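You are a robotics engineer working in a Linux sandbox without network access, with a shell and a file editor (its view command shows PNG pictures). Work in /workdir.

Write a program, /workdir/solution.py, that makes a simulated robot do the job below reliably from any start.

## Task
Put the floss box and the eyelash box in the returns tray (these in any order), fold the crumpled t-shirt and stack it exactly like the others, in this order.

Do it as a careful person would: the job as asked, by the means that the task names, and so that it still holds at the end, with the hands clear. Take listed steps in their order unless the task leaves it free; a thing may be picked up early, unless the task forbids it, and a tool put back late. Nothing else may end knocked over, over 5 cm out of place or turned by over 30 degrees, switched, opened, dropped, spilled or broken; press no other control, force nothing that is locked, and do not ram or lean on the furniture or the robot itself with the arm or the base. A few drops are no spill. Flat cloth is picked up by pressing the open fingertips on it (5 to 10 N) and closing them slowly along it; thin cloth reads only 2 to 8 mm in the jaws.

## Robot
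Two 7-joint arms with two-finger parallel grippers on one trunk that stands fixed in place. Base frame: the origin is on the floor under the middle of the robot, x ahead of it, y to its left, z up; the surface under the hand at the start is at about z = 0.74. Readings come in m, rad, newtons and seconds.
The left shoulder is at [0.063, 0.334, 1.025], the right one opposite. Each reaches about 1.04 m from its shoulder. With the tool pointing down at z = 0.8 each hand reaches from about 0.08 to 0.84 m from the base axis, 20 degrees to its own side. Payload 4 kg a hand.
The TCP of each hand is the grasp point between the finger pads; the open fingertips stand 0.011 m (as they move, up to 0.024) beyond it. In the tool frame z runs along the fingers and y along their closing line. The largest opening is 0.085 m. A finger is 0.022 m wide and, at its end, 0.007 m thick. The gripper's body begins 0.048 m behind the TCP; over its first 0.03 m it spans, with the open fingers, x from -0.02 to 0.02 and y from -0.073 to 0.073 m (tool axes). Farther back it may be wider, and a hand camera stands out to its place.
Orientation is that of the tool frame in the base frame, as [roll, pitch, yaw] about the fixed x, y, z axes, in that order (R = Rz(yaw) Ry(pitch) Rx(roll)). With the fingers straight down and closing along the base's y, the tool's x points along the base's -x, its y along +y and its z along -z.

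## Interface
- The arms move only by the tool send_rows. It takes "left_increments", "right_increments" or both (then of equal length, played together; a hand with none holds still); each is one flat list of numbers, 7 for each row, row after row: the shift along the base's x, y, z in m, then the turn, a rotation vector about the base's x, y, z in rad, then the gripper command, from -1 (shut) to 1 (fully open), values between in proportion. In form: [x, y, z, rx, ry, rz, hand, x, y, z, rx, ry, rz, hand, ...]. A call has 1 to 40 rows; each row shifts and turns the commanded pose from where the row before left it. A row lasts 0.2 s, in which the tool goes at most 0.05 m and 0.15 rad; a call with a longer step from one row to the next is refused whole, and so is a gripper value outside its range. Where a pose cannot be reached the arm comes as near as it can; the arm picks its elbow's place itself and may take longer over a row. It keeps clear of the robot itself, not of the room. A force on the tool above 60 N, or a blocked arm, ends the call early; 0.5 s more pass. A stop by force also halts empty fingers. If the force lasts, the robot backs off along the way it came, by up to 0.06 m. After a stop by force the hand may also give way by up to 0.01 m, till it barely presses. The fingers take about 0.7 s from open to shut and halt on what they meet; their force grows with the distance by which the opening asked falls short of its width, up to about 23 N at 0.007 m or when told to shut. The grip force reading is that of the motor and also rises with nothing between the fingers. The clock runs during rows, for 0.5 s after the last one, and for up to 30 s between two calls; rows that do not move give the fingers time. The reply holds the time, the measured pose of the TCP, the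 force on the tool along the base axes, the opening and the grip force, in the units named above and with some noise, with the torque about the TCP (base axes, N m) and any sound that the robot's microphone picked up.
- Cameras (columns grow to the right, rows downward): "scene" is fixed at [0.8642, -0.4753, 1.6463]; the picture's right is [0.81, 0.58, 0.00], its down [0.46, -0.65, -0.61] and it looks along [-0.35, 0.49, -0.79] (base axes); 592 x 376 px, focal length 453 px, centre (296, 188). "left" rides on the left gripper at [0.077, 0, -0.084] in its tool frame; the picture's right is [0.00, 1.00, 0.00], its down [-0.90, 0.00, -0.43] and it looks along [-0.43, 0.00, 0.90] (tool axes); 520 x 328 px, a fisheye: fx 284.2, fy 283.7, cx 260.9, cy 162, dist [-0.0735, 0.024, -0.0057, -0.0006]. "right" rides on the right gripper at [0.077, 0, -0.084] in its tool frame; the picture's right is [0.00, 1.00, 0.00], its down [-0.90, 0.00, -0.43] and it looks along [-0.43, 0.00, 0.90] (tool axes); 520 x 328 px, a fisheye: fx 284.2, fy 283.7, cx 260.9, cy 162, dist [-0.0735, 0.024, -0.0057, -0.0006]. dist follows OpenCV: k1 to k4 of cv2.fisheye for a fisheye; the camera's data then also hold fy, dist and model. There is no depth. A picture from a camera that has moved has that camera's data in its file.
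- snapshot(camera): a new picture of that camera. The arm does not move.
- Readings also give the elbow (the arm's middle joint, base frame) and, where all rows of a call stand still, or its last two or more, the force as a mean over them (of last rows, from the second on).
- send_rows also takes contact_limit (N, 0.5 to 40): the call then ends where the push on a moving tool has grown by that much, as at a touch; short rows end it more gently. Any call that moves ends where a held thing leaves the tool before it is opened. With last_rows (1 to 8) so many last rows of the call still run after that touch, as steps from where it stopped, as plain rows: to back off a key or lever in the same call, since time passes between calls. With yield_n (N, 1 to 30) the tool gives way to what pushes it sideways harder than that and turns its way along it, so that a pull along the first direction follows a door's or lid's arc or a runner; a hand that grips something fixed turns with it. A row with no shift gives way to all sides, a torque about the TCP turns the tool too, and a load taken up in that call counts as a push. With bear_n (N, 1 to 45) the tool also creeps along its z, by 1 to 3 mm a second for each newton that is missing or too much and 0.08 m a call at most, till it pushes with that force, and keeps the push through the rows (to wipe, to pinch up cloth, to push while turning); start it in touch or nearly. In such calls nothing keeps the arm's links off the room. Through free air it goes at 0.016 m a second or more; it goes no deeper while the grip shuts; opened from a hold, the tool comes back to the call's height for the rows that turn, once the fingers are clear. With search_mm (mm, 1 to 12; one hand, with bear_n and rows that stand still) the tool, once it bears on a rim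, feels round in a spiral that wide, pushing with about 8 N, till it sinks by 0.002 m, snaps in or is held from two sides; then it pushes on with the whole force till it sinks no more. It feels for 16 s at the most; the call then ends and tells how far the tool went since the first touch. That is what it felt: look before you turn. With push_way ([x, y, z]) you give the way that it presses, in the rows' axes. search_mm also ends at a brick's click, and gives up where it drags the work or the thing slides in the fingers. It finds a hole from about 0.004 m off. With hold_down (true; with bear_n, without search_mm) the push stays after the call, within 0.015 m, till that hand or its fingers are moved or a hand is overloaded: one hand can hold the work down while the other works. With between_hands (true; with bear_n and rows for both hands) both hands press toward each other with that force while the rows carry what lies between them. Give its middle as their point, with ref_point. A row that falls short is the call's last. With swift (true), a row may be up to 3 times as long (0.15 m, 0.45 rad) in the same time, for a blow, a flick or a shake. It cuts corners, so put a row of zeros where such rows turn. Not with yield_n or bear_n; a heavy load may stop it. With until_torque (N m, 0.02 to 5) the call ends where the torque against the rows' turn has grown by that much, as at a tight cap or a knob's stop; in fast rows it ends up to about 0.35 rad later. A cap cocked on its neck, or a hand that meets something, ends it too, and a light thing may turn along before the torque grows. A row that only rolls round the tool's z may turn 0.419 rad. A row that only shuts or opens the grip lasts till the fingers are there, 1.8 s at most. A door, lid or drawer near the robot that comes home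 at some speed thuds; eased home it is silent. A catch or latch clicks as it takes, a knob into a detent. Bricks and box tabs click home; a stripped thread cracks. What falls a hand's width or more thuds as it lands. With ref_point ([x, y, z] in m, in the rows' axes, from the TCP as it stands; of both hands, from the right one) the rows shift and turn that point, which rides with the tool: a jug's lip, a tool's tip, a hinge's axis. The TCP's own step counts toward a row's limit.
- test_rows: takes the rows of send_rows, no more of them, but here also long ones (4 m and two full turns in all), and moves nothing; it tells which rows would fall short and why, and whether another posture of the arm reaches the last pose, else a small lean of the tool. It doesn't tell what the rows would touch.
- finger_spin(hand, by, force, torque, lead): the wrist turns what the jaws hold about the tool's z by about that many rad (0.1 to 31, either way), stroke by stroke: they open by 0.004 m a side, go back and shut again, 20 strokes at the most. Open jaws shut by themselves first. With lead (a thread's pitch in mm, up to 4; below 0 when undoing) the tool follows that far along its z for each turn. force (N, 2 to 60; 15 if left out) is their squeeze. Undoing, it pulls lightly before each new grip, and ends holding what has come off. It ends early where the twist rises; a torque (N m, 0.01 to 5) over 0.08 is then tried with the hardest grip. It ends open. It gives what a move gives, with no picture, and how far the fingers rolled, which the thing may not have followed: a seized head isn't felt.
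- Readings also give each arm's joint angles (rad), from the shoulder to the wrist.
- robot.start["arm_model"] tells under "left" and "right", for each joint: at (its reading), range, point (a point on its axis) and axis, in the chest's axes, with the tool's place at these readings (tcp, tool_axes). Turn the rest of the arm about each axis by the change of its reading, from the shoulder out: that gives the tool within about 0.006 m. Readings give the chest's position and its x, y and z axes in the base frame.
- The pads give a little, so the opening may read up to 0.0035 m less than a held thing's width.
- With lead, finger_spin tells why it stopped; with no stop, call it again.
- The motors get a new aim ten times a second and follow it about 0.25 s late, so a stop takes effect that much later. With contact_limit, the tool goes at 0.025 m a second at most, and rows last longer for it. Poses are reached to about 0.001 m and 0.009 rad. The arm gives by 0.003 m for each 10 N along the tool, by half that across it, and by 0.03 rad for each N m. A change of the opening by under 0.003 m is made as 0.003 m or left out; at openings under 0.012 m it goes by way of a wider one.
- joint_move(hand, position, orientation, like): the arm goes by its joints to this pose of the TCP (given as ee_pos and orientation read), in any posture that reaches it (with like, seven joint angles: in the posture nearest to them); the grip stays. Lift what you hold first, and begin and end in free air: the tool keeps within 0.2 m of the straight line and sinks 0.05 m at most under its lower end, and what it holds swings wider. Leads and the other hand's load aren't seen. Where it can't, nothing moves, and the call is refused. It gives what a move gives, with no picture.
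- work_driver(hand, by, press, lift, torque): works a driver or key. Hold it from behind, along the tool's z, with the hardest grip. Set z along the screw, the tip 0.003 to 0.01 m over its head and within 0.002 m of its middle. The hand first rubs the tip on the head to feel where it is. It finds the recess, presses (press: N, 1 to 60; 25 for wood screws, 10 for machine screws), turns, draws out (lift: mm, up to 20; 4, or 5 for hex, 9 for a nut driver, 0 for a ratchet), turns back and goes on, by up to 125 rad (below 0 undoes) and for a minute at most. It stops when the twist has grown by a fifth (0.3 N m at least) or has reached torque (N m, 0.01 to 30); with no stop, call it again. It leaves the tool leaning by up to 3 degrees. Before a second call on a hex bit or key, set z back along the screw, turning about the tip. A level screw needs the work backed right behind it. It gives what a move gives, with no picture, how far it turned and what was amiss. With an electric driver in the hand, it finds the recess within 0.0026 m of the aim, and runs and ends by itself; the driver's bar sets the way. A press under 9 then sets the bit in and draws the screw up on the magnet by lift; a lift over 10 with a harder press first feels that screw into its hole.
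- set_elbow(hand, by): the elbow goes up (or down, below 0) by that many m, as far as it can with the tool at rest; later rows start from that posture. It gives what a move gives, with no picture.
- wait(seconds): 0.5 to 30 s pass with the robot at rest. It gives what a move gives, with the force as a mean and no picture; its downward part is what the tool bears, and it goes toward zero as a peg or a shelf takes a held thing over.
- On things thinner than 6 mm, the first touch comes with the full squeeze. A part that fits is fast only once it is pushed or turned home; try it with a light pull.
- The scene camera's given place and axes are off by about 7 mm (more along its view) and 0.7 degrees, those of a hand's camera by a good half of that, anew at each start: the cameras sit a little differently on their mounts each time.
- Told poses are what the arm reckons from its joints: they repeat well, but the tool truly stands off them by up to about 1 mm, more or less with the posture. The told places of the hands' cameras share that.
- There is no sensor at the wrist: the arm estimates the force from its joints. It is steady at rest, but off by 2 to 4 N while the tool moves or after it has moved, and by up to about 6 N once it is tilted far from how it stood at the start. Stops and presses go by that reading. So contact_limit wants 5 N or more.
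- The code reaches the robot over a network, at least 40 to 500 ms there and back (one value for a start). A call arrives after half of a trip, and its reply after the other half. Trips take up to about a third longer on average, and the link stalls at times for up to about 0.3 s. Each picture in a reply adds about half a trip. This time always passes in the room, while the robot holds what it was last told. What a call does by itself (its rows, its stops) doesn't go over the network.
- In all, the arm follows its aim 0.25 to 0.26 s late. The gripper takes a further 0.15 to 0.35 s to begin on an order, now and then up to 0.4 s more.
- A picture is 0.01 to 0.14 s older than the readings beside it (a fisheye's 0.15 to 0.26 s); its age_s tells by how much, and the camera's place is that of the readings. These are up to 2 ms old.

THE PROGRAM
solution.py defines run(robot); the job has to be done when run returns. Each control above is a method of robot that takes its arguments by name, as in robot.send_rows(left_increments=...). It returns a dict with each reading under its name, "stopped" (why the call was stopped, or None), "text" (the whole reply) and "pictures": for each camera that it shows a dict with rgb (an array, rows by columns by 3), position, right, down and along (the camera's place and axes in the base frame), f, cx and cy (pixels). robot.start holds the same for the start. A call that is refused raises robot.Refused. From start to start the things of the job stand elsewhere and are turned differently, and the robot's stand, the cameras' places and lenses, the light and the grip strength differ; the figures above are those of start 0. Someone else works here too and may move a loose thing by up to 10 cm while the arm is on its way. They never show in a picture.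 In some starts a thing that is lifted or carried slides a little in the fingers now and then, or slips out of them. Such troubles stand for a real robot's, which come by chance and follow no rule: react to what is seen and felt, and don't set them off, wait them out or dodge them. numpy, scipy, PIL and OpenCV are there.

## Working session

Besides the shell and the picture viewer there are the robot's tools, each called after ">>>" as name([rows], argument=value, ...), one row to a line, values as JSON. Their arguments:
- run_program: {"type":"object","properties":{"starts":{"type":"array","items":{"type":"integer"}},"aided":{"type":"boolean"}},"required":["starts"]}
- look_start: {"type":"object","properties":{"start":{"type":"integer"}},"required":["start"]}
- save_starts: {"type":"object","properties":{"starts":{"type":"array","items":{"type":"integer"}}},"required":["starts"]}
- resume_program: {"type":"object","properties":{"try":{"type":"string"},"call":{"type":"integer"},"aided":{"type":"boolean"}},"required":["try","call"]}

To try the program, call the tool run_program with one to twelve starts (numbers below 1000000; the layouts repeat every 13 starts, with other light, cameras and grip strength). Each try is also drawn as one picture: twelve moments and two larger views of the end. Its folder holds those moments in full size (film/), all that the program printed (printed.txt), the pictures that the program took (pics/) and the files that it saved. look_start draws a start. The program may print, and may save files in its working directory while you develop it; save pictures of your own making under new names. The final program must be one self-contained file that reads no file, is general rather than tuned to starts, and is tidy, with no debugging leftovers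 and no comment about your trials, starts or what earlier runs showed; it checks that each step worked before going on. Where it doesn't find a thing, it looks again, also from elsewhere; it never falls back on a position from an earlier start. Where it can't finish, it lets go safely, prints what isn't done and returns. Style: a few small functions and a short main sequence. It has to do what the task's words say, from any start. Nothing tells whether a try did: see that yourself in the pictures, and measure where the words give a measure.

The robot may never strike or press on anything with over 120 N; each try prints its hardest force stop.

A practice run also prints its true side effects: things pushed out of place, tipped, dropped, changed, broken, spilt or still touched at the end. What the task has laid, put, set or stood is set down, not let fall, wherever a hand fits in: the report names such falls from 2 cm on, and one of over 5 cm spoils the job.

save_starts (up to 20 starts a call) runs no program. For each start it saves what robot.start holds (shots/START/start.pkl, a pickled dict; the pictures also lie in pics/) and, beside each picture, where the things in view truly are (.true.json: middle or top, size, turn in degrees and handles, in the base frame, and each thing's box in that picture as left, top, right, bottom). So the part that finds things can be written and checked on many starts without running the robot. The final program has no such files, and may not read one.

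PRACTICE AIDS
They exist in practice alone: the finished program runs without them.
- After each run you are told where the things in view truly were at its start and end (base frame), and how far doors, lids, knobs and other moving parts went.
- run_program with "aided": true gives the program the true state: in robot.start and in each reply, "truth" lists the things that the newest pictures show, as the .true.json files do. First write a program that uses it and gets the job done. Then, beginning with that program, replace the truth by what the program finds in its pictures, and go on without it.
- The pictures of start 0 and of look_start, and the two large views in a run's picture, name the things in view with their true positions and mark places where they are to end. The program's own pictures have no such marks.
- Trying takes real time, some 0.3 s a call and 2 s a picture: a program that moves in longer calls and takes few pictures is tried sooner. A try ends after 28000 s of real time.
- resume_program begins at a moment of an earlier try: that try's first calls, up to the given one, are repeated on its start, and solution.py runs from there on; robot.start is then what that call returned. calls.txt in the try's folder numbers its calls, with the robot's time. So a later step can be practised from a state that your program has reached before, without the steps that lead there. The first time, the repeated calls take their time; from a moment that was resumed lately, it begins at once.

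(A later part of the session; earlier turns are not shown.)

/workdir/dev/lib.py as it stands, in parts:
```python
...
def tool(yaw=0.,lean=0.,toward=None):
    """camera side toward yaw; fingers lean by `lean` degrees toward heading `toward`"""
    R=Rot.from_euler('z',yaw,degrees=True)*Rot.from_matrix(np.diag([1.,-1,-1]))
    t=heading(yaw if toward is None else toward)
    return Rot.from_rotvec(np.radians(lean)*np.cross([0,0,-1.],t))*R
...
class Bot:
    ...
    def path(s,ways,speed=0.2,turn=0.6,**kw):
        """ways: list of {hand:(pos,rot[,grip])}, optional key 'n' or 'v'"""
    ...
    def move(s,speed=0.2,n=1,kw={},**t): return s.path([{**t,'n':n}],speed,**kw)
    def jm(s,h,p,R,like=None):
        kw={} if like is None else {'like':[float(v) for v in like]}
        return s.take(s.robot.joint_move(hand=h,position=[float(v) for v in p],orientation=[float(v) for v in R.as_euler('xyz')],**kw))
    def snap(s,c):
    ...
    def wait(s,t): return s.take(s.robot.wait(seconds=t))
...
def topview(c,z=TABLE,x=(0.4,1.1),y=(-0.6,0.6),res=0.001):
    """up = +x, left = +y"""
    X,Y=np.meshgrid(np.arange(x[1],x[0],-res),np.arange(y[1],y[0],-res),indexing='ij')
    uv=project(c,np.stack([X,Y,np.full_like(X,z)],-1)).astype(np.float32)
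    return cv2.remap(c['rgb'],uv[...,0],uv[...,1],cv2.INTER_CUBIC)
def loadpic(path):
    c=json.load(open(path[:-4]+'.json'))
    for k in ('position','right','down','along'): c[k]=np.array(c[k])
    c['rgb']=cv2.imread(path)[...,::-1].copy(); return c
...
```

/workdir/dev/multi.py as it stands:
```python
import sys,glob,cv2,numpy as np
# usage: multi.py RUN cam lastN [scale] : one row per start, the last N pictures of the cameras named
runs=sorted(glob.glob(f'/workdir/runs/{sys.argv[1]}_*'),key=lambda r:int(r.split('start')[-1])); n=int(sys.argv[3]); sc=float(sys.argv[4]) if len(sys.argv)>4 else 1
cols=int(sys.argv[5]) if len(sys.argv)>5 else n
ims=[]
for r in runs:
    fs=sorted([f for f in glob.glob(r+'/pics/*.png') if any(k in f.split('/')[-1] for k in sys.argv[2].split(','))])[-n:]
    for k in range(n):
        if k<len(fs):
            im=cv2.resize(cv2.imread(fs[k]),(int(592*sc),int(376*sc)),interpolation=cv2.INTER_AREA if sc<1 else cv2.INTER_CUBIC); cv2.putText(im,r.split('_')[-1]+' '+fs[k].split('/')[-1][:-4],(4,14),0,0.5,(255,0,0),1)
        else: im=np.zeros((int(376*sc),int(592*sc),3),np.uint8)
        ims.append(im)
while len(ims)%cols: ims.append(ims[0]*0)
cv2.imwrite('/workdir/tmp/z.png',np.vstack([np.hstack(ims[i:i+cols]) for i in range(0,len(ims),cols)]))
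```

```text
[112.9s real 540] pinched: l p[0.855, 0.206, 0.769] w0.0000 F[-0.3, -1.3, 0.7] ff43.6 r p[0.556, 0.207, 0.767] w0.0024 F[0.5, 1.0, 3.8] ff13.5
[115.9s real 573] over: l p[0.852, 0.042, 0.774] w0.0000 F[-0.5, -1.3, -1.0] ff37.0 r p[0.561, 0.029, 0.775] w0.0024 F[-0.2, 1.1, 2.3] ff13.4
[123.8s real 613] look: l p[0.619, 0.202, 1.05] w0.0852 F[-0.9, -0.5, -0.7] ff0.0 r p[0.62, -0.06, 1.05] w0.0848 F[-0.9, -0.1, 1.4] ff0.0
   shirt [[0.89, 0.055, 0.751], [0.954, -0.087, 0.743], [0.655, -0.238, 0.744], [0.55, 0.043, 0.762]] neck [0.517, -0.031, 0.742] open 0.76 top 0.771 {}
[136.2s real 675] pinched: l p[0.662, -0.219, 0.769] w0.0028 F[-0.9, -1.9, 4.2] ff18.4 r p[0.918, -0.081, 0.767] w0.0028 F[-0.5, 0.9, 3.6] ff43.9
   ! None ['left hand out of reach, approached as far as the arm can: row 5 (row 5: the arm would meet the other arm; short by 0.009 m and 0.017 rad)']
Traceback (most recent call last):
  File "solution.py", line 45, in run
    tips(b,ways,0.15); b.log('over'); b.snap(near)
    ~~~~^^^^^^^^^^^^^
  File "/workdir/dev/lib.py", line 136, in tips
    return b.path(out,speed,0.72,**kw)
           ~~~~~~^^^^^^^^^^^^^^^^^^^^^
  File "/workdir/dev/lib.py", line 52, in path
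    r=s.take(s.robot.send_rows(**{h+'_increments':[float(v) for row in rows[h][i:i+40] for v in row] for h in hs},**kw))
  File "/workdir/dev/lib.py", line 28, in take
    if 'out of reach' in r['text']: raise RuntimeError('short')
                                    ^^^^^^^^^^^^^^^^^^^^^^^^^^^
RuntimeError: short

start 195: the program crashed; ended at 129 s after 50 calls; force stops 0; side effects: none; picture: runs/012_start195/film.png
truly, at the start (base frame, m): floss box middle [0.592, 0.32, 0.752], turned 15.0 degrees; returns top [0.767, 0.358, 0.744], turned -89.0 degrees; eyelash box middle [0.583, -0.277, 0.75], turned -165.0 degrees; pink t-shirt middle [0.746, 0.118, 0.752], its own corners (two of the hem, then the upper outer ends) [[0.893, 0.18, 0.762], [0.693, 0.121, 0.771], [0.688, -0.119, 0.741], [0.626, 0.206, 0.753]], the middle of its top edge [0.801, 0.107, 0.742], 42% lying open; returns tray middle [0.767, 0.358, 0.76], turned -89.0 degrees
truly, at the end (base frame, m): floss box middle [0.805, 0.358, 0.756], turned 91.0 degrees; returns top [0.767, 0.358, 0.744], turned -89.0 degrees; eyelash box middle [0.726, 0.357, 0.754], turned -179.0 degrees; pink t-shirt middle [0.722, 0.002, 0.746], its own corners (two of the hem, then the upper outer ends) [[0.9, 0.052, 0.758], [0.965, -0.077, 0.744], [0.66, -0.241, 0.749], [0.589, 0.045, 0.754]], the middle of its top edge [0.54, -0.018, 0.742], 76% lying open; folded pink t-shirt middle [0.824, -0.273, 0.792], turned -111.0 degrees; folded pink t-shirt middle [0.821, -0.273, 0.771], turned -110.0 degrees; folded pink t-shirt middle [0.825, -0.278, 0.75], turned -112.0 degrees; returns tray middle [0.767, 0.358, 0.76], turned -89.0 degrees
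ff35.0 r p[0.811, -0.07, 0.768] w0.0029 F[-1.0, 1.7, 2.3] ff35.1
[94.2s real 498] survey: l p[0.64, 0.201, 1.1] w0.0852 F[-0.3, 0.6, -0.3] ff0.1 r p[0.64, -0.06, 1.1] w0.0852 F[0.5, 2.2, -1.1] ff0.0
   shirt [[0.924, 0.226, 0.742], [0.925, -0.084, 0.743], [0.564, -0.109, 0.756], [0.568, 0.265, 0.757]] neck [0.501, 0.065, 0.742] open 0.95 top 0.766 {}
[99.6s real 532] swept: l p[0.651, 0.331, 0.823] w0.0000 F[2.5, -0.7, -3.0] ff27.3 r p[0.659, -0.198, 0.823] w0.0000 F[-0.5, -0.6, -1.1] ff28.1
[101.8s real 540] survey: l p[0.64, 0.2, 1.1] w0.0852 F[2.1, 1.3, -1.1] ff0.1 r p[0.64, -0.06, 1.102] w0.0848 F[-0.1, 0.6, -2.3] ff0.0
   shirt [[0.902, 0.21, 0.742], [0.955, -0.086, 0.743], [0.65, -0.251, 0.747], [0.589, 0.23, 0.754]] neck [0.539, -0.026, 0.742] open 0.93 top 0.762 {}
[113.5s real 629] pinched: l p[0.866, 0.204, 0.767] w0.0016 F[0.4, 1.6, 2.3] ff34.6 r p[0.596, 0.21, 0.767] w0.0024 F[0.9, 0.5, 2.5] ff8.7
[116.5s real 669] over: l p[0.864, 0.052, 0.774] w0.0016 F[1.7, 2.4, 1.1] ff34.9 r p[0.601, 0.024, 0.776] w0.0019 F[-1.0, 1.0, -0.4] ff8.6
[124.0s real 695] look: l p[0.621, 0.2, 1.05] w0.0852 F[1.4, 1.0, 1.2] ff0.2 r p[0.62, -0.06, 1.05] w0.0852 F[-0.3, -1.0, 1.1] ff0.1
   shirt [[0.9, 0.052, 0.758], [0.965, -0.077, 0.744], [0.66, -0.241, 0.749], [0.589, 0.045, 0.754]] neck [0.54, -0.018, 0.742] open 0.76 top 0.768 {}
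   ! None ['left hand out of reach, approached as far as the arm can: row 3 (row 3: the arm would meet the other arm; short by 0.032 m and 0.0 rad)']
Traceback (most recent call last):
  File "solution.py", line 36, in run
    pinch(b,{near:(ps,Rs),far:(ph,Rh)},w=w)
    ~~~~~^^^^^^^^^^^^^^^^^^^^^^^^^^^^^^^^^^
  File "/workdir/dev/lib.py", line 128, in pinch
    b.path([{h:(at_tip(tips[h]+[0,0,hover],g[1],w),g[1],grip_cmd(w)) for h,g in grabs.items()}],0.24,0.72)
    ~~~~~~^^^^^^^^^^^^^^^^^^^^^^^^^^^^^^^^^^^^^^^^^^^^^^^^^^^^^^^^^^^^^^^^^^^^^^^^^^^^^^^^^^^^^^^^^^^^^^^^
  File "/workdir/dev/lib.py", line 52, in path
    r=s.take(s.robot.send_rows(**{h+'_increments':[float(v) for row in rows[h][i:i+40] for v in row] for h in hs},**kw))
  File "/workdir/dev/lib.py", line 28, in take
    if 'out of reach' in r['text']: raise RuntimeError('short')
                                    ^^^^^^^^^^^^^^^^^^^^^^^^^^^
RuntimeError: short

start 208: the program ran to its end; ended at 161 s after 65 calls; force stops 0; side effects: none; picture: runs/012_start208/film.png
truly, at the start (base frame, m): floss box middle [0.592, 0.32, 0.752], turned 15.0 degrees; returns top [0.767, 0.358, 0.744], turned -89.0 degrees; eyelash box middle [0.583, -0.277, 0.75], turned -165.0 degrees; pink t-shirt middle [0.746, 0.118, 0.752], its own corners (two of the hem, then the upper outer ends) [[0.893, 0.18, 0.762], [0.693, 0.121, 0.771], [0.688, -0.119, 0.741], [0.626, 0.206, 0.753]], the middle of its top edge [0.801, 0.107, 0.742], 42% lying open; returns tray middle [0.767, 0.358, 0.76], turned -89.0 degrees
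truly, at the end (base frame, m): floss box middle [0.574, 0.413, 0.752], turned 15.0 degrees; returns top [0.768, 0.358, 0.744], turned -89.0 degrees; eyelash box middle [0.728, 0.359, 0.754], turned -179.0 degrees; pink t-shirt middle [0.694, 0.073, 0.747], its own corners (two of the hem, then the upper outer ends) [[0.916, 0.119, 0.759], [0.912, -0.02, 0.754], [0.586, 0.039, 0.757], [0.646, 0.162, 0.766]], the middle of its top edge [0.495, 0.073, 0.742], 65% lying open; returns tray middle [0.768, 0.358, 0.76], turned -89.0 degrees; folded pink t-shirt middle [0.824, -0.273, 0.792], turned -111.0 degrees; folded pink t-shirt middle [0.821, -0.273, 0.771], turned -110.0 degrees; folded pink t-shirt middle [0.825, -0.278, 0.75], turned -112.0 degrees
ff7.4 r p[0.719, -0.152, 1.163] w0.0041 F[2.4, 2.5, -2.1] ff24.3
variant 8
[79.3s real 401] survey: l p[0.64, 0.2, 1.1] w0.0853 F[-1.6, -0.4, -0.2] ff0.0 r p[0.64, -0.061, 1.1] w0.0853 F[2.7, 1.9, -2.3] ff0.0
   shirt [[0.825, 0.24, 0.742], [0.829, -0.087, 0.745], [0.528, -0.168, 0.743], [0.521, 0.306, 0.741]] neck [0.622, 0.071, 0.742] open 0.71 top 0.777 {}
[85.3s real 423] pinched: l p[0.804, 0.227, 0.767] w0.0032 F[-0.6, -2.7, 3.4] ff25.2 r p[0.808, -0.075, 0.768] w0.0024 F[1.9, 3.9, 2.3] ff25.0
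[102.7s real 575] survey: l p[0.64, 0.199, 1.1] w0.0853 F[0.6, -0.9, 0.2] ff0.1 r p[0.641, -0.06, 1.1] w0.0853 F[2.0, 1.1, 0.1] ff0.0
   shirt [[0.924, 0.223, 0.742], [0.917, -0.08, 0.742], [0.566, -0.101, 0.763], [0.566, 0.244, 0.757]] neck [0.499, 0.073, 0.742] open 0.94 top 0.769 {}
[108.7s real 594] pinched: l p[0.533, 0.207, 0.766] w0.0019 F[-0.7, -0.2, 5.0] ff25.2 r p[0.533, -0.061, 0.766] w0.0024 F[1.4, 1.5, 4.8] ff24.7
[111.1s real 623] lifted: l p[0.653, 0.208, 0.927] w0.0019 F[0.0, 1.5, -0.5] ff24.8 r p[0.651, -0.064, 0.927] w0.0024 F[1.6, 1.6, -0.9] ff24.7
[118.3s real 668] survey: l p[0.64, 0.2, 1.1] w0.0853 F[0.2, 0.5, 0.5] ff0.0 r p[0.64, -0.06, 1.1] w0.0848 F[3.8, 0.3, -2.5] ff0.1
   shirt [[0.918, 0.219, 0.742], [0.907, -0.089, 0.742], [0.569, -0.149, 0.755], [0.629, 0.235, 0.764]] neck [0.491, 0.073, 0.742] open 0.94 top 0.769 {}
[130.2s real 717] pinched: l p[0.882, 0.213, 0.767] w0.0043 F[0.2, -0.2, 3.2] ff7.5 r p[0.637, 0.215, 0.768] w0.0041 F[2.6, 1.5, 3.2] ff5.6
[132.4s real 734] over: l p[0.88, 0.148, 0.776] w0.0043 F[-2.8, -0.9, 1.5] ff7.9 r p[0.639, 0.135, 0.776] w0.0035 F[4.2, 2.0, 0.8] ff5.3
[138.6s real 759] look: l p[0.621, 0.2, 1.048] w0.0848 F[-1.4, -0.2, 1.1] ff0.2 r p[0.622, -0.06, 1.05] w0.0853 F[1.3, 1.2, -0.1] ff0.1
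   shirt [[0.908, 0.139, 0.758], [0.912, -0.074, 0.742], [0.577, -0.145, 0.754], [0.637, 0.161, 0.767]] neck [0.49, 0.074, 0.742] open 0.78 top 0.769 {}
[151.7s real 820] pinched: l p[0.584, -0.125, 0.767] w0.0024 F[1.2, -0.1, 2.9] ff2.4 r p[0.876, -0.067, 0.767] w0.0019 F[0.5, 3.1, 0.8] ff24.8
[153.9s real 850] over: l p[0.588, 0.051, 0.777] w0.0016 F[-0.4, -1.7, 1.1] ff25.2 r p[0.875, -0.019, 0.775] w0.0019 F[2.3, 1.3, -2.3] ff24.8
[159.8s real 871] look: l p[0.62, 0.2, 1.05] w0.0848 F[-0.6, -0.6, 0.0] ff0.0 r p[0.62, -0.06, 1.05] w0.0853 F[1.8, 0.5, -0.8] ff0.1
   shirt [[0.916, 0.119, 0.759], [0.912, -0.02, 0.754], [0.586, 0.039, 0.757], [0.646, 0.162, 0.766]] neck [0.495, 0.073, 0.742] open 0.65 top 0.774 {}

start 221: the program crashed; ended at 105 s after 35 calls; force stops 0; side effects: bear tee is still touched; picture: runs/012_start221/film.png
truly, at the start (base frame, m): floss box middle [0.592, 0.32, 0.752], turned 15.0 degrees; returns top [0.767, 0.358, 0.744], turned -89.0 degrees; eyelash box middle [0.583, -0.277, 0.75], turned -165.0 degrees; pink t-shirt middle [0.746, 0.118, 0.752], its own corners (two of the hem, then the upper outer ends) [[0.893, 0.18, 0.762], [0.693, 0.121, 0.771], [0.688, -0.119, 0.741], [0.626, 0.206, 0.753]], the middle of its top edge [0.801, 0.107, 0.742], 42% lying open; folded pink t-shirt middle [0.824, -0.273, 0.792], turned -111.0 degrees; folded pink t-shirt middle [0.821, -0.273, 0.771], turned -110.0 degrees; folded pink t-shirt middle [0.825, -0.278, 0.75], turned -112.0 degrees; returns tray middle [0.767, 0.358, 0.76], turned -89.0 degrees
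truly, at the end (base frame, m): floss box middle [0.806, 0.359, 0.756], turned 91.0 degrees; returns top [0.767, 0.358, 0.744], turned -89.0 degrees; eyelash box middle [0.727, 0.357, 0.754], turned -179.0 degrees; pink t-shirt middle [0.762, 0.066, 0.801], its own corners (two of the hem, then the upper outer ends) [[0.923, 0.218, 0.742], [0.915, -0.09, 0.742], [0.755, -0.156, 0.851], [0.764, 0.299, 0.865]], the middle of its top edge [0.676, 0.066, 0.915], 53% lying open; returns tray middle [0.767, 0.358, 0.76], turned -89.0 degrees; folded pink t-shirt middle [0.824, -0.273, 0.792], turned -111.0 degrees; folded pink t-shirt middle [0.821, -0.273, 0.771], turned -110.0 degrees; folded pink t-shirt middle [0.825, -0.278, 0.75], turned -112.0 degrees
.2s real 46] box down: l p[0.799, 0.359, 0.772] w0.0441 F[0.3, 0.7, 3.3] ff39.2 r p[0.501, -0.5, 1.05] w0.0581 F[1.5, -0.2, -0.1] ff0.0
   shirt [[0.893, 0.18, 0.762], [0.693, 0.121, 0.771], [0.688, -0.119, 0.741], [0.626, 0.206, 0.753]] neck [0.801, 0.107, 0.742] open 0.42 top 0.788 {}
[64.2s real 107] pinched: l p[0.639, 0.204, 0.764] w0.0035 F[-0.3, -1.0, 6.5] ff6.6 r p[0.683, -0.106, 0.766] w0.0035 F[0.2, 3.1, 8.1] ff40.7
[67.2s real 153] up: l p[0.718, 0.291, 1.165] w0.0038 F[-0.3, -2.4, 0.4] ff7.1 r p[0.719, -0.151, 1.163] w0.0035 F[-0.3, 2.3, -1.5] ff40.7
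variant 9
[74.8s real 298] survey: l p[0.64, 0.2, 1.1] w0.0851 F[-0.1, 0.4, 0.9] ff0.1 r p[0.64, -0.06, 1.1] w0.0851 F[0.7, 0.8, -1.1] ff0.1
   shirt [[0.829, 0.239, 0.742], [0.833, -0.086, 0.743], [0.525, -0.166, 0.743], [0.519, 0.306, 0.741]] neck [0.622, 0.072, 0.742] open 0.72 top 0.78 {}
[79.9s real 327] pinched: l p[0.807, 0.226, 0.767] w0.0028 F[0.8, -1.8, 2.8] ff41.0 r p[0.812, -0.072, 0.768] w0.0024 F[0.2, 3.1, 3.0] ff41.0
[95.7s real 499] survey: l p[0.642, 0.199, 1.1] w0.0851 F[-0.7, 0.4, 0.9] ff0.1 r p[0.641, -0.059, 1.099] w0.0851 F[0.2, 0.3, 0.4] ff0.0
   shirt [[0.928, 0.217, 0.742], [0.921, -0.09, 0.742], [0.565, -0.109, 0.755], [0.596, 0.307, 0.753]] neck [0.505, 0.063, 0.742] open 0.96 top 0.76 {}
[101.6s real 527] pinched: l p[0.544, 0.212, 0.766] w0.0021 F[0.3, -1.6, 5.5] ff40.6 r p[0.545, -0.086, 0.766] w0.0021 F[1.4, 1.1, 4.9] ff41.2
   ! None ['right hand out of reach, approached as far as the arm can: row 10 (row 10: joint 4 at its end (1 is at the shoulder); short by 0.012 m and 0.0 rad)']
Traceback (most recent call last):
  File "solution.py", line 27, in run
    tips(b,[W(0.5,0.02),W(1)],0.15); b.snap('scene'); b.snap('left'); b.log('lifted')
    ~~~~^^^^^^^^^^^^^^^^^^^^^^^^^^^
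  File "/workdir/dev/lib.py", line 136, in tips
    return b.path(out,speed,0.72,**kw)
           ~~~~~~^^^^^^^^^^^^^^^^^^^^^
  File "/workdir/dev/lib.py", line 52, in path
    r=s.take(s.robot.send_rows(**{h+'_increments':[float(v) for row in rows[h][i:i+40] for v in row] for h in hs},**kw))
  File "/workdir/dev/lib.py", line 28, in take
    if 'out of reach' in r['text']: raise RuntimeError('short')
                                    ^^^^^^^^^^^^^^^^^^^^^^^^^^^
RuntimeError: short

start 234: the program crashed; ended at 107 s after 35 calls; force stops 0; side effects: bear tee is still touched; picture: runs/012_start234/film.png
truly, at the start (base frame, m): floss box middle [0.592, 0.32, 0.752], turned 15.0 degrees; returns top [0.767, 0.358, 0.744], turned -89.0 degrees; eyelash box middle [0.583, -0.277, 0.75], turned -165.0 degrees; pink t-shirt middle [0.746, 0.118, 0.752], its own corners (two of the hem, then the upper outer ends) [[0.893, 0.18, 0.762], [0.693, 0.121, 0.771], [0.688, -0.119, 0.741], [0.626, 0.206, 0.753]], the middle of its top edge [0.801, 0.107, 0.742], 42% lying open; returns tray middle [0.767, 0.358, 0.76], turned -89.0 degrees
truly, at the end (base frame, m): floss box middle [0.806, 0.359, 0.756], turned 91.0 degrees; returns top [0.767, 0.358, 0.744], turned -89.0 degrees; eyelash box middle [0.576, -0.198, 0.75], turned -174.0 degrees; pink t-shirt middle [0.743, 0.085, 0.968], its own corners (two of the hem, then the upper outer ends) [[0.775, 0.259, 0.758], [0.797, -0.032, 0.742], [0.676, -0.135, 1.042], [0.683, 0.233, 1.074]], the middle of its top edge [0.692, 0.069, 1.115], 22% lying open; folded pink t-shirt middle [0.824, -0.273, 0.792], turned -111.0 degrees; folded pink t-shirt middle [0.821, -0.273, 0.771], turned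 -110.0 degrees; returns tray middle [0.767, 0.358, 0.76], turned -89.0 degrees; folded pink t-shirt middle [0.825, -0.278, 0.75], turned -112.0 degrees
1
[51.6s real 54] box down: l p[0.798, 0.358, 0.772] w0.0440 F[-0.4, 0.8, 0.2] ff28.9 r p[0.5, -0.5, 1.05] w0.0577 F[1.5, 1.5, 0.3] ff0.0
   shirt [[0.893, 0.18, 0.762], [0.693, 0.121, 0.771], [0.688, -0.119, 0.741], [0.626, 0.206, 0.753]] neck [0.801, 0.107, 0.742] open 0.42 top 0.788 {}
[65.6s real 126] pinched: l p[0.64, 0.206, 0.764] w0.0040 F[-0.7, 1.1, 7.0] ff7.7 r p[0.683, -0.106, 0.766] w0.0047 F[0.0, 1.8, 8.0] ff6.5
[68.8s real 191] up: l p[0.718, 0.289, 1.164] w0.0040 F[-0.8, -0.7, -0.1] ff8.3 r p[0.719, -0.151, 1.163] w0.0047 F[0.8, -0.1, -1.3] ff6.8
variant 10
[76.5s real 288] survey: l p[0.64, 0.2, 1.1] w0.0853 F[-1.2, -0.4, 0.9] ff0.0 r p[0.64, -0.06, 1.1] w0.0849 F[1.5, 1.2, 1.4] ff0.1
   shirt [[0.846, 0.233, 0.742], [0.833, -0.093, 0.747], [0.531, -0.161, 0.743], [0.513, 0.305, 0.747]] neck [0.619, 0.075, 0.742] open 0.74 top 0.771 {}
[81.6s real 311] pinched: l p[0.825, 0.22, 0.768] w0.0025 F[1.4, -1.2, 1.7] ff29.5 r p[0.811, -0.082, 0.768] w0.0025 F[1.0, 2.4, 3.1] ff30.0
[97.8s real 466] survey: l p[0.64, 0.2, 1.1] w0.0849 F[-0.5, -0.6, 0.5] ff0.1 r p[0.64, -0.06, 1.1] w0.0853 F[1.6, -0.2, 0.8] ff0.0
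   shirt [[0.918, 0.214, 0.745], [0.923, -0.083, 0.742], [0.562, -0.106, 0.757], [0.557, 0.251, 0.741]] neck [0.497, 0.062, 0.742] open 0.93 top 0.768 {}
[102.9s real 491] pinched: l p[0.532, 0.197, 0.766] w0.0028 F[-0.3, -1.1, 6.7] ff30.2 r p[0.532, -0.072, 0.766] w0.0019 F[1.2, 1.8, 3.2] ff29.7
   ! None ['right hand out of reach, approached as far as the arm can: row 15 (row 15: joint 4 at its end (1 is at the shoulder); short by 0.017 m and 0.017 rad)']
Traceback (most recent call last):
  File "solution.py", line 27, in run
    tips(b,[W(0.5,0.02),W(1)],0.15); b.snap('scene'); b.snap('left'); b.log('lifted')
    ~~~~^^^^^^^^^^^^^^^^^^^^^^^^^^^
  File "/workdir/dev/lib.py", line 136, in tips
    return b.path(out,speed,0.72,**kw)
           ~~~~~~^^^^^^^^^^^^^^^^^^^^^
  File "/workdir/dev/lib.py", line 52, in path
    r=s.take(s.robot.send_rows(**{h+'_increments':[float(v) for row in rows[h][i:i+40] for v in row] for h in hs},**kw))
  File "/workdir/dev/lib.py", line 28, in take
    if 'out of reach' in r['text']: raise RuntimeError('short')
                                    ^^^^^^^^^^^^^^^^^^^^^^^^^^^
RuntimeError: short

start 247: the program ran to its end; ended at 152 s after 65 calls; force stops 1, the hardest at 60 N; side effects: none; picture: runs/012_start247/film.png
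truly, at the start (base frame, m): floss box middle [0.592, 0.32, 0.752], turned 15.0 degrees; returns top [0.767, 0.358, 0.744], turned -89.0 degrees; eyelash box middle [0.583, -0.277, 0.75], turned -165.0 degrees; pink t-shirt middle [0.746, 0.118, 0.752], its own corners (two of the hem, then the upper outer ends) [[0.893, 0.18, 0.762], [0.693, 0.121, 0.771], [0.688, -0.119, 0.741], [0.626, 0.206, 0.753]], the middle of its top edge [0.801, 0.107, 0.742], 42% lying open; returns tray middle [0.767, 0.358, 0.76], turned -89.0 degrees
truly, at the end (base frame, m): floss box middle [0.805, 0.359, 0.756], turned 91.0 degrees; returns top [0.771, 0.352, 0.744], turned -86.0 degrees; eyelash box middle [0.729, 0.332, 0.754], turned -175.0 degrees; pink t-shirt middle [0.695, 0.071, 0.748], its own corners (two of the hem, then the upper outer ends) [[0.919, 0.131, 0.755], [0.913, -0.03, 0.764], [0.575, 0.005, 0.768], [0.567, 0.115, 0.758]], the middle of its top edge [0.5, 0.07, 0.742], 59% lying open; returns tray middle [0.771, 0.352, 0.76], turned -86.0 degrees; folded pink t-shirt middle [0.824, -0.273, 0.792], turned -111.0 degrees; folded pink t-shirt middle [0.821, -0.273, 0.771], turned -110.0 degrees; folded pink t-shirt middle [0.825, -0.278, 0.75], turned -112.0 degrees
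, 5.3] ff37.5
   ! None ['stops so far: 1, the hardest at 60 N']
[105.3s real 513] lifted: l p[0.608, 0.22, 0.891] w0.0021 F[-0.6, -0.6, 0.4] ff36.6 r p[0.614, -0.083, 0.89] w0.0021 F[-1.4, 0.8, -0.9] ff36.8
   ! None ['stops so far: 1, the hardest at 60 N']
   ! None ['stops so far: 1, the hardest at 60 N']
   ! None ['stops so far: 1, the hardest at 60 N']
[111.5s real 558] survey: l p[0.64, 0.201, 1.1] w0.0852 F[-0.6, 1.1, 2.5] ff0.0 r p[0.64, -0.061, 1.1] w0.0852 F[-0.5, 0.0, 0.0] ff0.1
   shirt [[0.916, 0.228, 0.742], [0.912, -0.085, 0.742], [0.569, -0.13, 0.757], [0.564, 0.275, 0.748]] neck [0.493, 0.068, 0.742] open 0.93 top 0.777 {}
   ! None ['stops so far: 1, the hardest at 60 N']
   ! None ['stops so far: 1, the hardest at 60 N']
   ! None ['stops so far: 1, the hardest at 60 N']
[119.8s real 595] pinched: l p[0.879, 0.221, 0.767] w0.0021 F[0.2, 1.9, 6.1] ff37.6 r p[0.571, 0.255, 0.768] w0.0036 F[1.2, 0.4, 3.8] ff36.9
   ! None ['stops so far: 1, the hardest at 60 N']
[122.8s real 628] over: l p[0.878, 0.142, 0.775] w0.0021 F[0.4, 2.2, 3.1] ff36.9 r p[0.574, 0.088, 0.773] w0.0036 F[0.2, 0.6, -0.2] ff37.0
   ! None ['stops so far: 1, the hardest at 60 N']
   ! None ['stops so far: 1, the hardest at 60 N']
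   ! None ['stops so far: 1, the hardest at 60 N']
[129.9s real 656] look: l p[0.62, 0.201, 1.05] w0.0852 F[0.4, 2.4, 1.9] ff0.0 r p[0.619, -0.06, 1.049] w0.0849 F[-0.7, 0.7, -1.1] ff0.0
   shirt [[0.912, 0.147, 0.755], [0.92, -0.07, 0.742], [0.581, -0.131, 0.759], [0.563, 0.116, 0.757]] neck [0.496, 0.07, 0.742] open 0.76 top 0.776 {}
   ! None ['stops so far: 1, the hardest at 60 N']
   ! None ['stops so far: 1, the hardest at 60 N']
   ! None ['stops so far: 1, the hardest at 60 N']
[142.2s real 730] pinched: l p[0.588, -0.11, 0.768] w0.0048 F[1.3, 2.4, 7.2] ff10.6 r p[0.884, -0.064, 0.768] w0.0027 F[0.7, 1.5, 3.1] ff36.5
   ! None ['stops so far: 1, the hardest at 60 N']
[145.1s real 754] over: l p[0.592, 0.047, 0.775] w0.0045 F[1.7, 2.9, 2.4] ff10.0 r p[0.882, -0.021, 0.773] w0.0027 F[-0.3, -1.4, 0.8] ff36.6
   ! None ['stops so far: 1, the hardest at 60 N']
   ! None ['stops so far: 1, the hardest at 60 N']
   ! None ['stops so far: 1, the hardest at 60 N']
[151.8s real 781] look: l p[0.62, 0.199, 1.05] w0.0852 F[-0.4, 1.2, 1.2] ff0.1 r p[0.621, -0.061, 1.051] w0.0852 F[-0.2, 0.2, -0.4] ff0.0
   shirt [[0.919, 0.131, 0.755], [0.913, -0.03, 0.764], [0.575, 0.005, 0.768], [0.567, 0.115, 0.758]] neck [0.5, 0.07, 0.742] open 0.59 top 0.777 {}
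```

```bash
cd /workdir; cat > dev/tops.py <<'E'
import sys,glob
sys.path.insert(0,'/workdir/dev')
from lib import *
# usage: tops.py RUN cam skip count res rowsPerLine [starts] : top views of the pictures taken from above, one group per start
runs=sorted(glob.glob(f'/workdir/runs/{sys.argv[1]}_*'),key=lambda r:int(r.split('start')[-1])); skip,n=int(sys.argv[3]),int(sys.argv[4]); res=float(sys.argv[5]); per=int(sys.argv[6])
if len(sys.argv)>7: runs=[r for r in runs if r.split('start')[-1] in sys.argv[7].split(',')]
ims=[]
for r in runs:
    cs=[(f,loadpic(f)) for f in sorted(glob.glob(r+f'/pics/*_{sys.argv[2]}.png'))]
    cs=[(f,c) for f,c in cs if c['along'][2]<-0.97 and c['position'][2]>1.05][skip:skip+n]
    if not cs: continue
    for k in range(n):
        f,c=cs[min(k,len(cs)-1)]; im=topview(c,0.745,(0.45,0.98),(-0.23,0.37),res).copy()
        if k>=len(cs): im*=0
        cv2.putText(im,r.split('start')[-1]+' '+f.split('/')[-1][:3],(2,12),0,0.45,(0,0,255),1); ims.append(im)
cols=n*per
while len(ims)%cols: ims.append(ims[0]*0)
cv2.imwrite('/workdir/tmp/z.png',np.vstack([np.hstack(ims[i:i+cols]) for i in range(0,len(ims),cols)])[...,::-1])
E
python3 dev/tops.py 012 left 2 4 0.0026 2; cp tmp/z.png tmp/a.png; python3 dev/multi.py 012 scene 9 0.5 >/dev/null; grep -n -i "force\|stopped" runs/012_start247/printed.txt | head -3; grep -n "box" runs/012_start247/printed.txt | head; grep -n "box" runs/012_start156/printed.txt | head
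```

```text
1:   ! stopped in row 16 (right hand): the force on the tool passed its limit at 60 N (the readings are from after the stop); the commanded pose is now the measured one ['stops so far: 1, the hardest at 60 N', 'stopped in row 16 (right hand): the force on the tool passed its limit at 60 N (the readings are from after the stop); the commanded pose is now the measured one']
2:[21.3s real 18] box grip: l p[0.55, 0.33, 1.05] w0.0852 F[0.2, 0.4, 0.6] ff0.0 r p[0.584, -0.279, 0.784] w0.0123 F[0.0, -0.1, 0.7] ff0.5
4:[23.3s real 20] box down: l p[0.549, 0.331, 1.05] w0.0852 F[0.3, 0.6, 1.5] ff0.1 r p[0.555, -0.29, 0.783] w0.0000 F[-10.3, -0.6, 37.3] ff27.0
8:[35.1s real 33] box grip: l p[0.55, -0.284, 0.767] w0.0552 F[0.1, 0.2, 1.5] ff36.6 r p[0.5, -0.499, 1.05] w0.0579 F[-1.5, 0.1, -0.4] ff0.1
10:[40.2s real 40] box down: l p[0.727, 0.365, 0.774] w0.0495 F[1.4, 1.8, 7.7] ff33.7 r p[0.5, -0.499, 1.05] w0.0579 F[-1.1, -0.1, -0.3] ff0.0
13:[47.6s real 46] box grip: l p[0.59, 0.327, 0.768] w0.0441 F[0.2, 0.3, 1.8] ff35.7 r p[0.5, -0.499, 1.05] w0.0579 F[-1.1, 0.5, -0.4] ff0.1
15:[51.4s real 52] box down: l p[0.799, 0.359, 0.771] w0.0441 F[-0.1, 0.7, 3.8] ff35.8 r p[0.5, -0.499, 1.05] w0.0579 F[-1.2, 0.4, -0.4] ff0.1
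1:[20.7s real 19] box grip: l p[0.55, 0.329, 1.05] w0.0852 F[-0.8, 0.4, -0.4] ff0.0 r p[0.583, -0.277, 0.764] w0.0488 F[2.3, 0.0, -0.2] ff33.4
2:[22.9s real 22] box down: l p[0.55, 0.329, 1.05] w0.0852 F[-0.1, 0.3, -1.1] ff0.0 r p[0.555, -0.29, 0.765] w0.0488 F[0.0, 1.2, -0.9] ff34.0
3:[33.7s real 30] box grip: l p[0.55, -0.285, 0.767] w0.0488 F[0.3, 0.2, -1.1] ff34.0 r p[0.501, -0.5, 1.05] w0.0588 F[-0.1, 1.8, -1.2] ff0.1
4:[38.5s real 38] box down: l p[0.727, 0.365, 0.775] w0.0488 F[-2.4, 0.9, 6.2] ff33.3 r p[0.501, -0.5, 1.05] w0.0588 F[0.6, 1.9, -0.5] ff0.1
5:[47.0s real 47] box grip: l p[0.589, 0.328, 0.768] w0.0440 F[0.4, 1.3, -0.2] ff32.6 r p[0.501, -0.5, 1.05] w0.0588 F[2.2, 2.3, -0.5] ff0.1
6:[50.6s real 52] box down: l p[0.8, 0.358, 0.777] w0.0440 F[-2.6, 0.2, 7.8] ff33.4 r p[0.501, -0.5, 1.05] w0.0588 F[0.9, 0.9, -0.7] ff0.1
```

View /workdir/tmp/a.png

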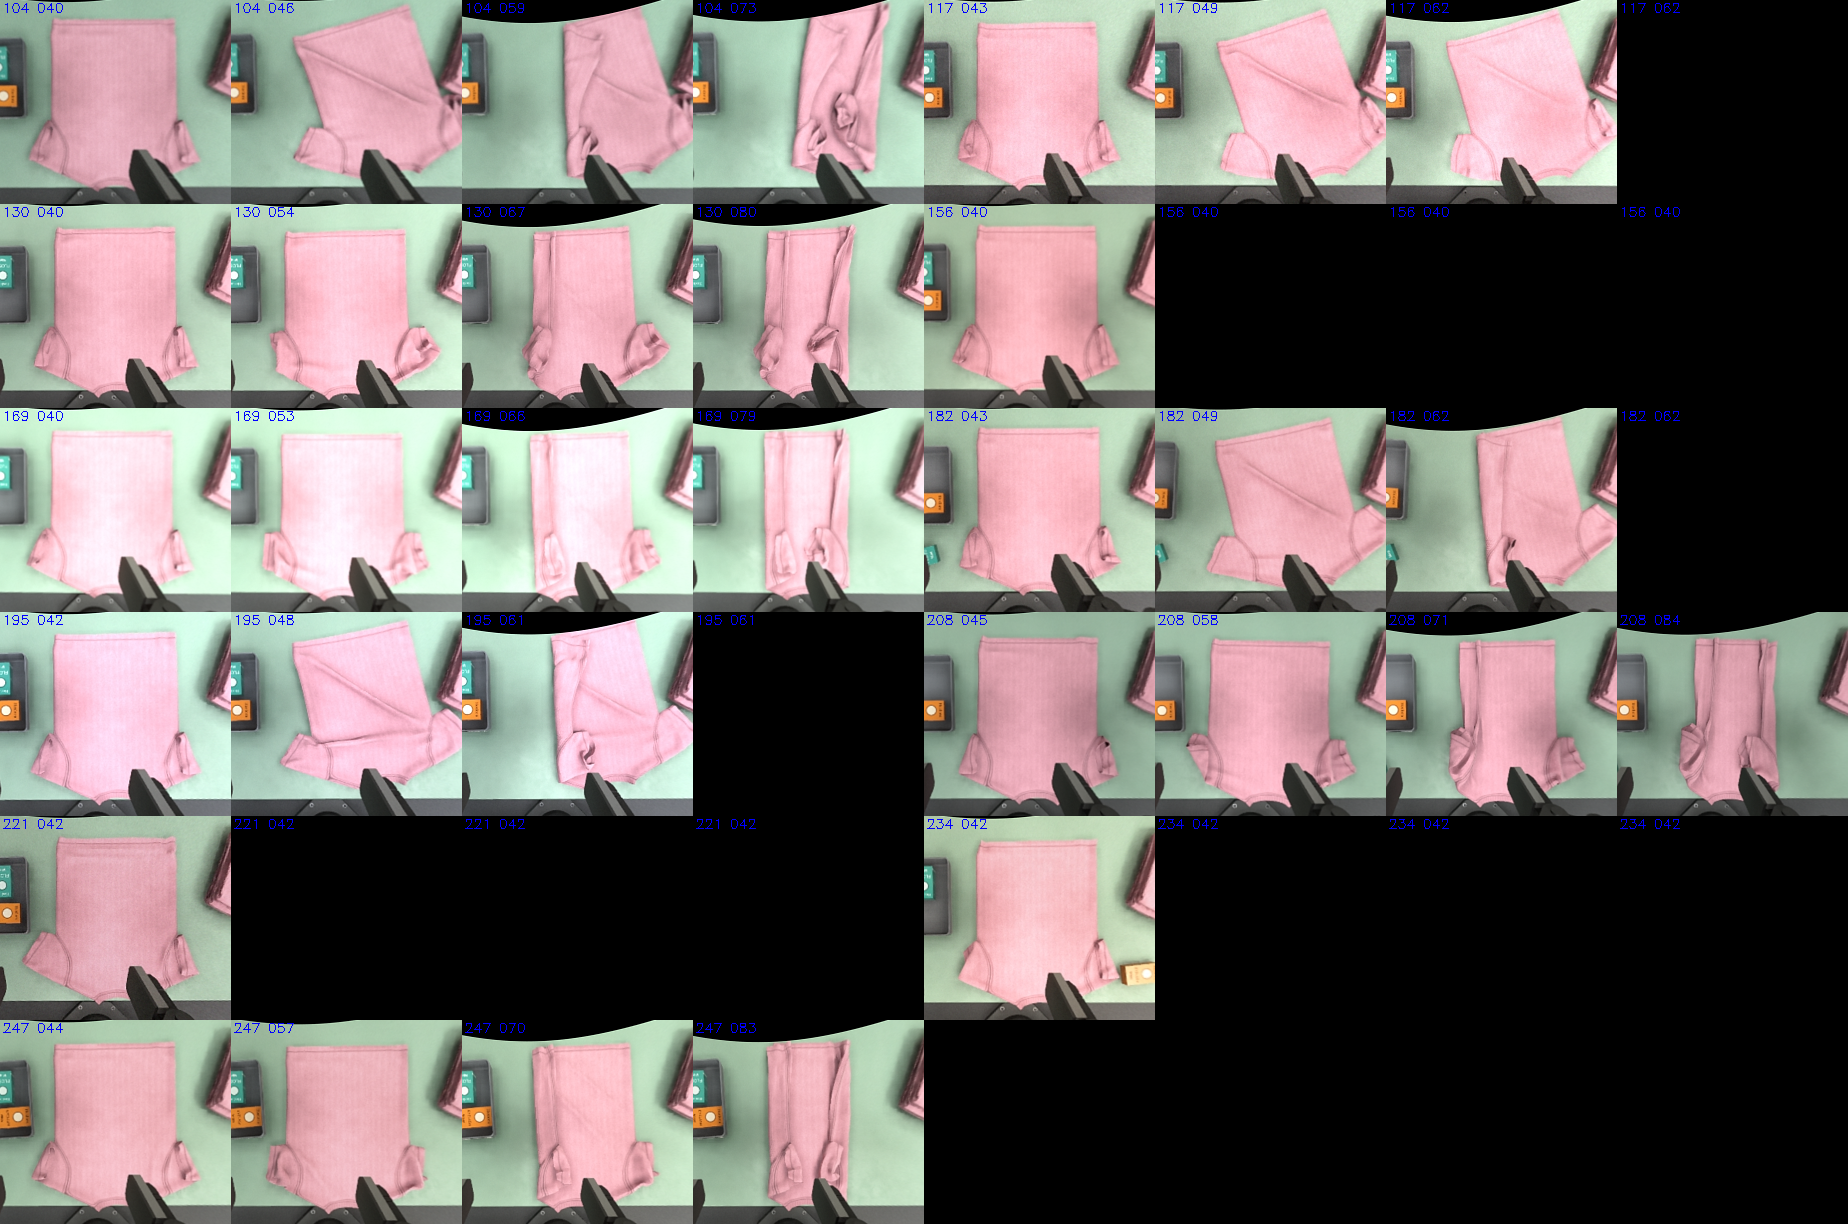

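```bash
cd /workdir; python3 - <<'E'
import cv2,numpy as np,glob
ims=[]
for s in (169,247,182):
    fs=sorted(glob.glob(f'runs/012_start{s}/pics/*.png'))
    fs=[f for f in fs if 'scene' not in f]
    print([f.split('/')[-1] for f in fs[-8:]])
    pick=[fs[-6],fs[-3],fs[-1]] if s!=182 else [fs[-5],fs[-3],fs[-1]]
    ims.append(np.hstack([cv2.imread(f) for f in pick]))
cv2.imwrite('tmp/z.png',np.vstack(ims))
E
```

```text
['053_left.png', '054_right.png', '061_right.png', '066_left.png', '067_right.png', '074_left.png', '079_left.png', '080_right.png']
['057_left.png', '058_right.png', '065_right.png', '070_left.png', '071_right.png', '078_left.png', '083_left.png', '084_right.png']
['032_right.png', '043_left.png', '044_right.png', '049_left.png', '050_right.png', '057_right.png', '062_left.png', '063_right.png']
```

View /workdir/tmp/z.png

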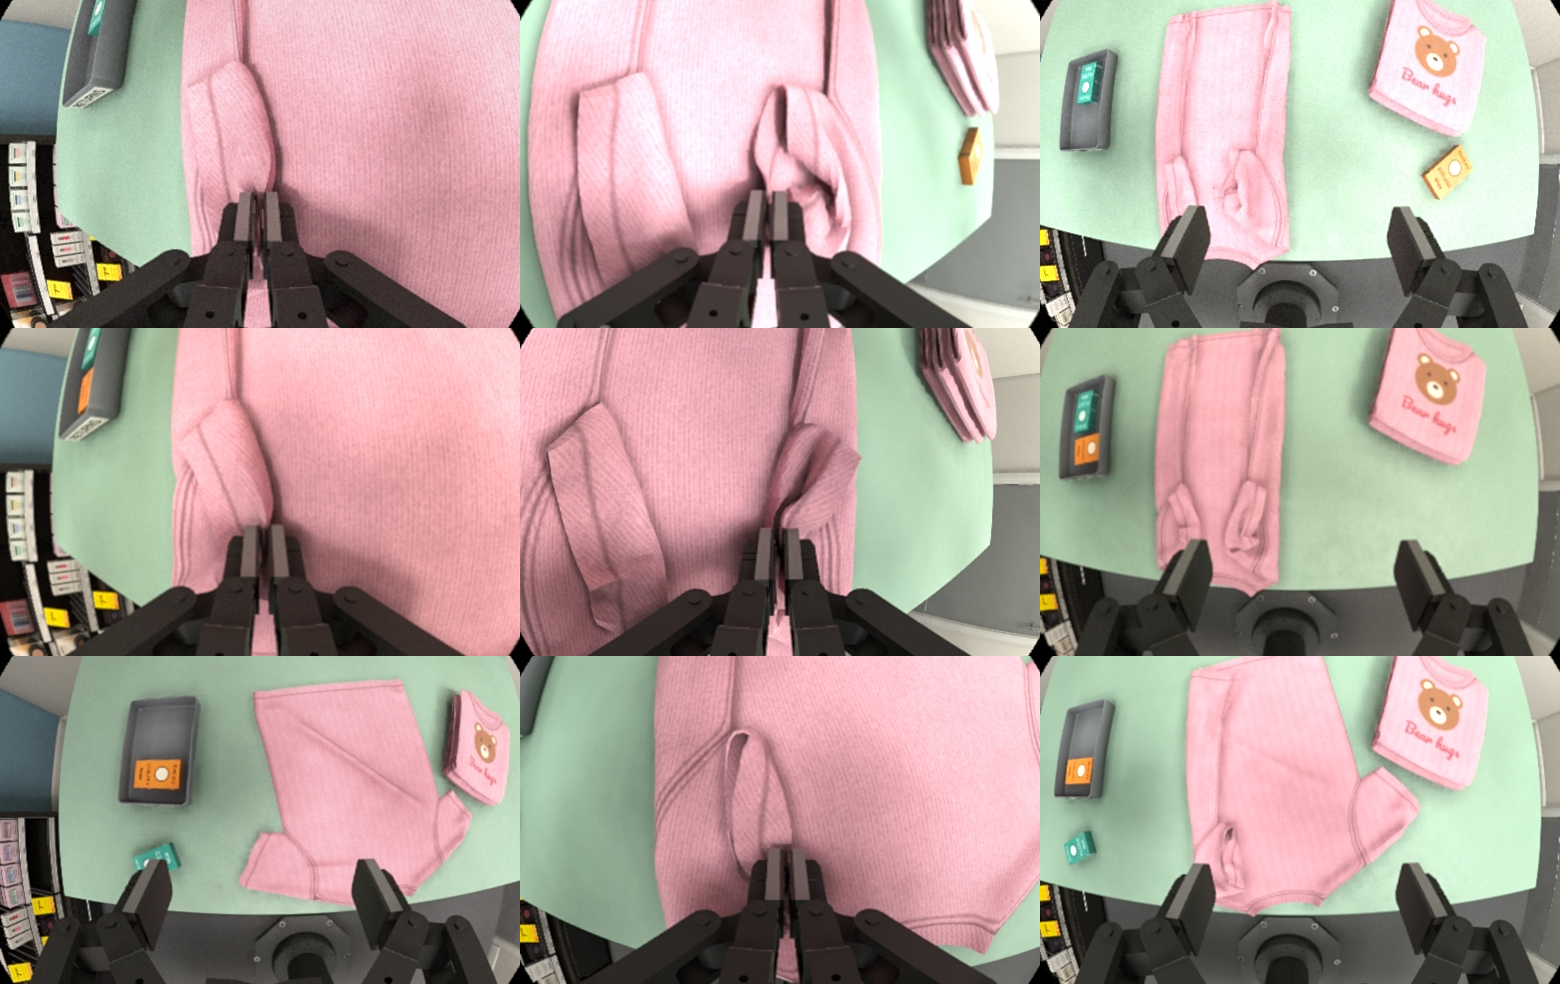

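```bash
cd /workdir; cat > solution.py <<'E'
import sys; sys.path.insert(0,'/workdir/dev')
from lib import *
def run(robot):
    b=Bot(robot); T={}
    def snap(*cs):
        for c in cs:
            b.snap(c)
            for t in b.truth: T[t['name']+str(round(t.get('centre',[0,0,0])[2],2))]=t
    b.jm('left',[0.62,0.33,1.1],tool(0,25),like=[0,0.6,0,1.3,0,1.2,0])
    b.jm('right',[0.62,-0.33,1.1],tool(0,25),like=[0,0.6,0,1.3,0,1.2,0])
    snap('left','right','left','right')
    for x,y,z in ((0.74,0.33,1.1),(0.74,0.12,1.1),(0.6,0.11,1.1),(0.56,0.3,0.95)):
        b.move(left=([x,y,z],tool(0,25)),right=([x,-y,z],tool(0,25)),speed=0.24); b.wait(0.5); snap('left','right')
    json.dump(list(T.values()),open('truth.json','w'))
    json.dump({k:v for k,v in b.r.items() if k.startswith(('left_','right_'))},open('read.json','w'))
E
```

```text
(no output)
```

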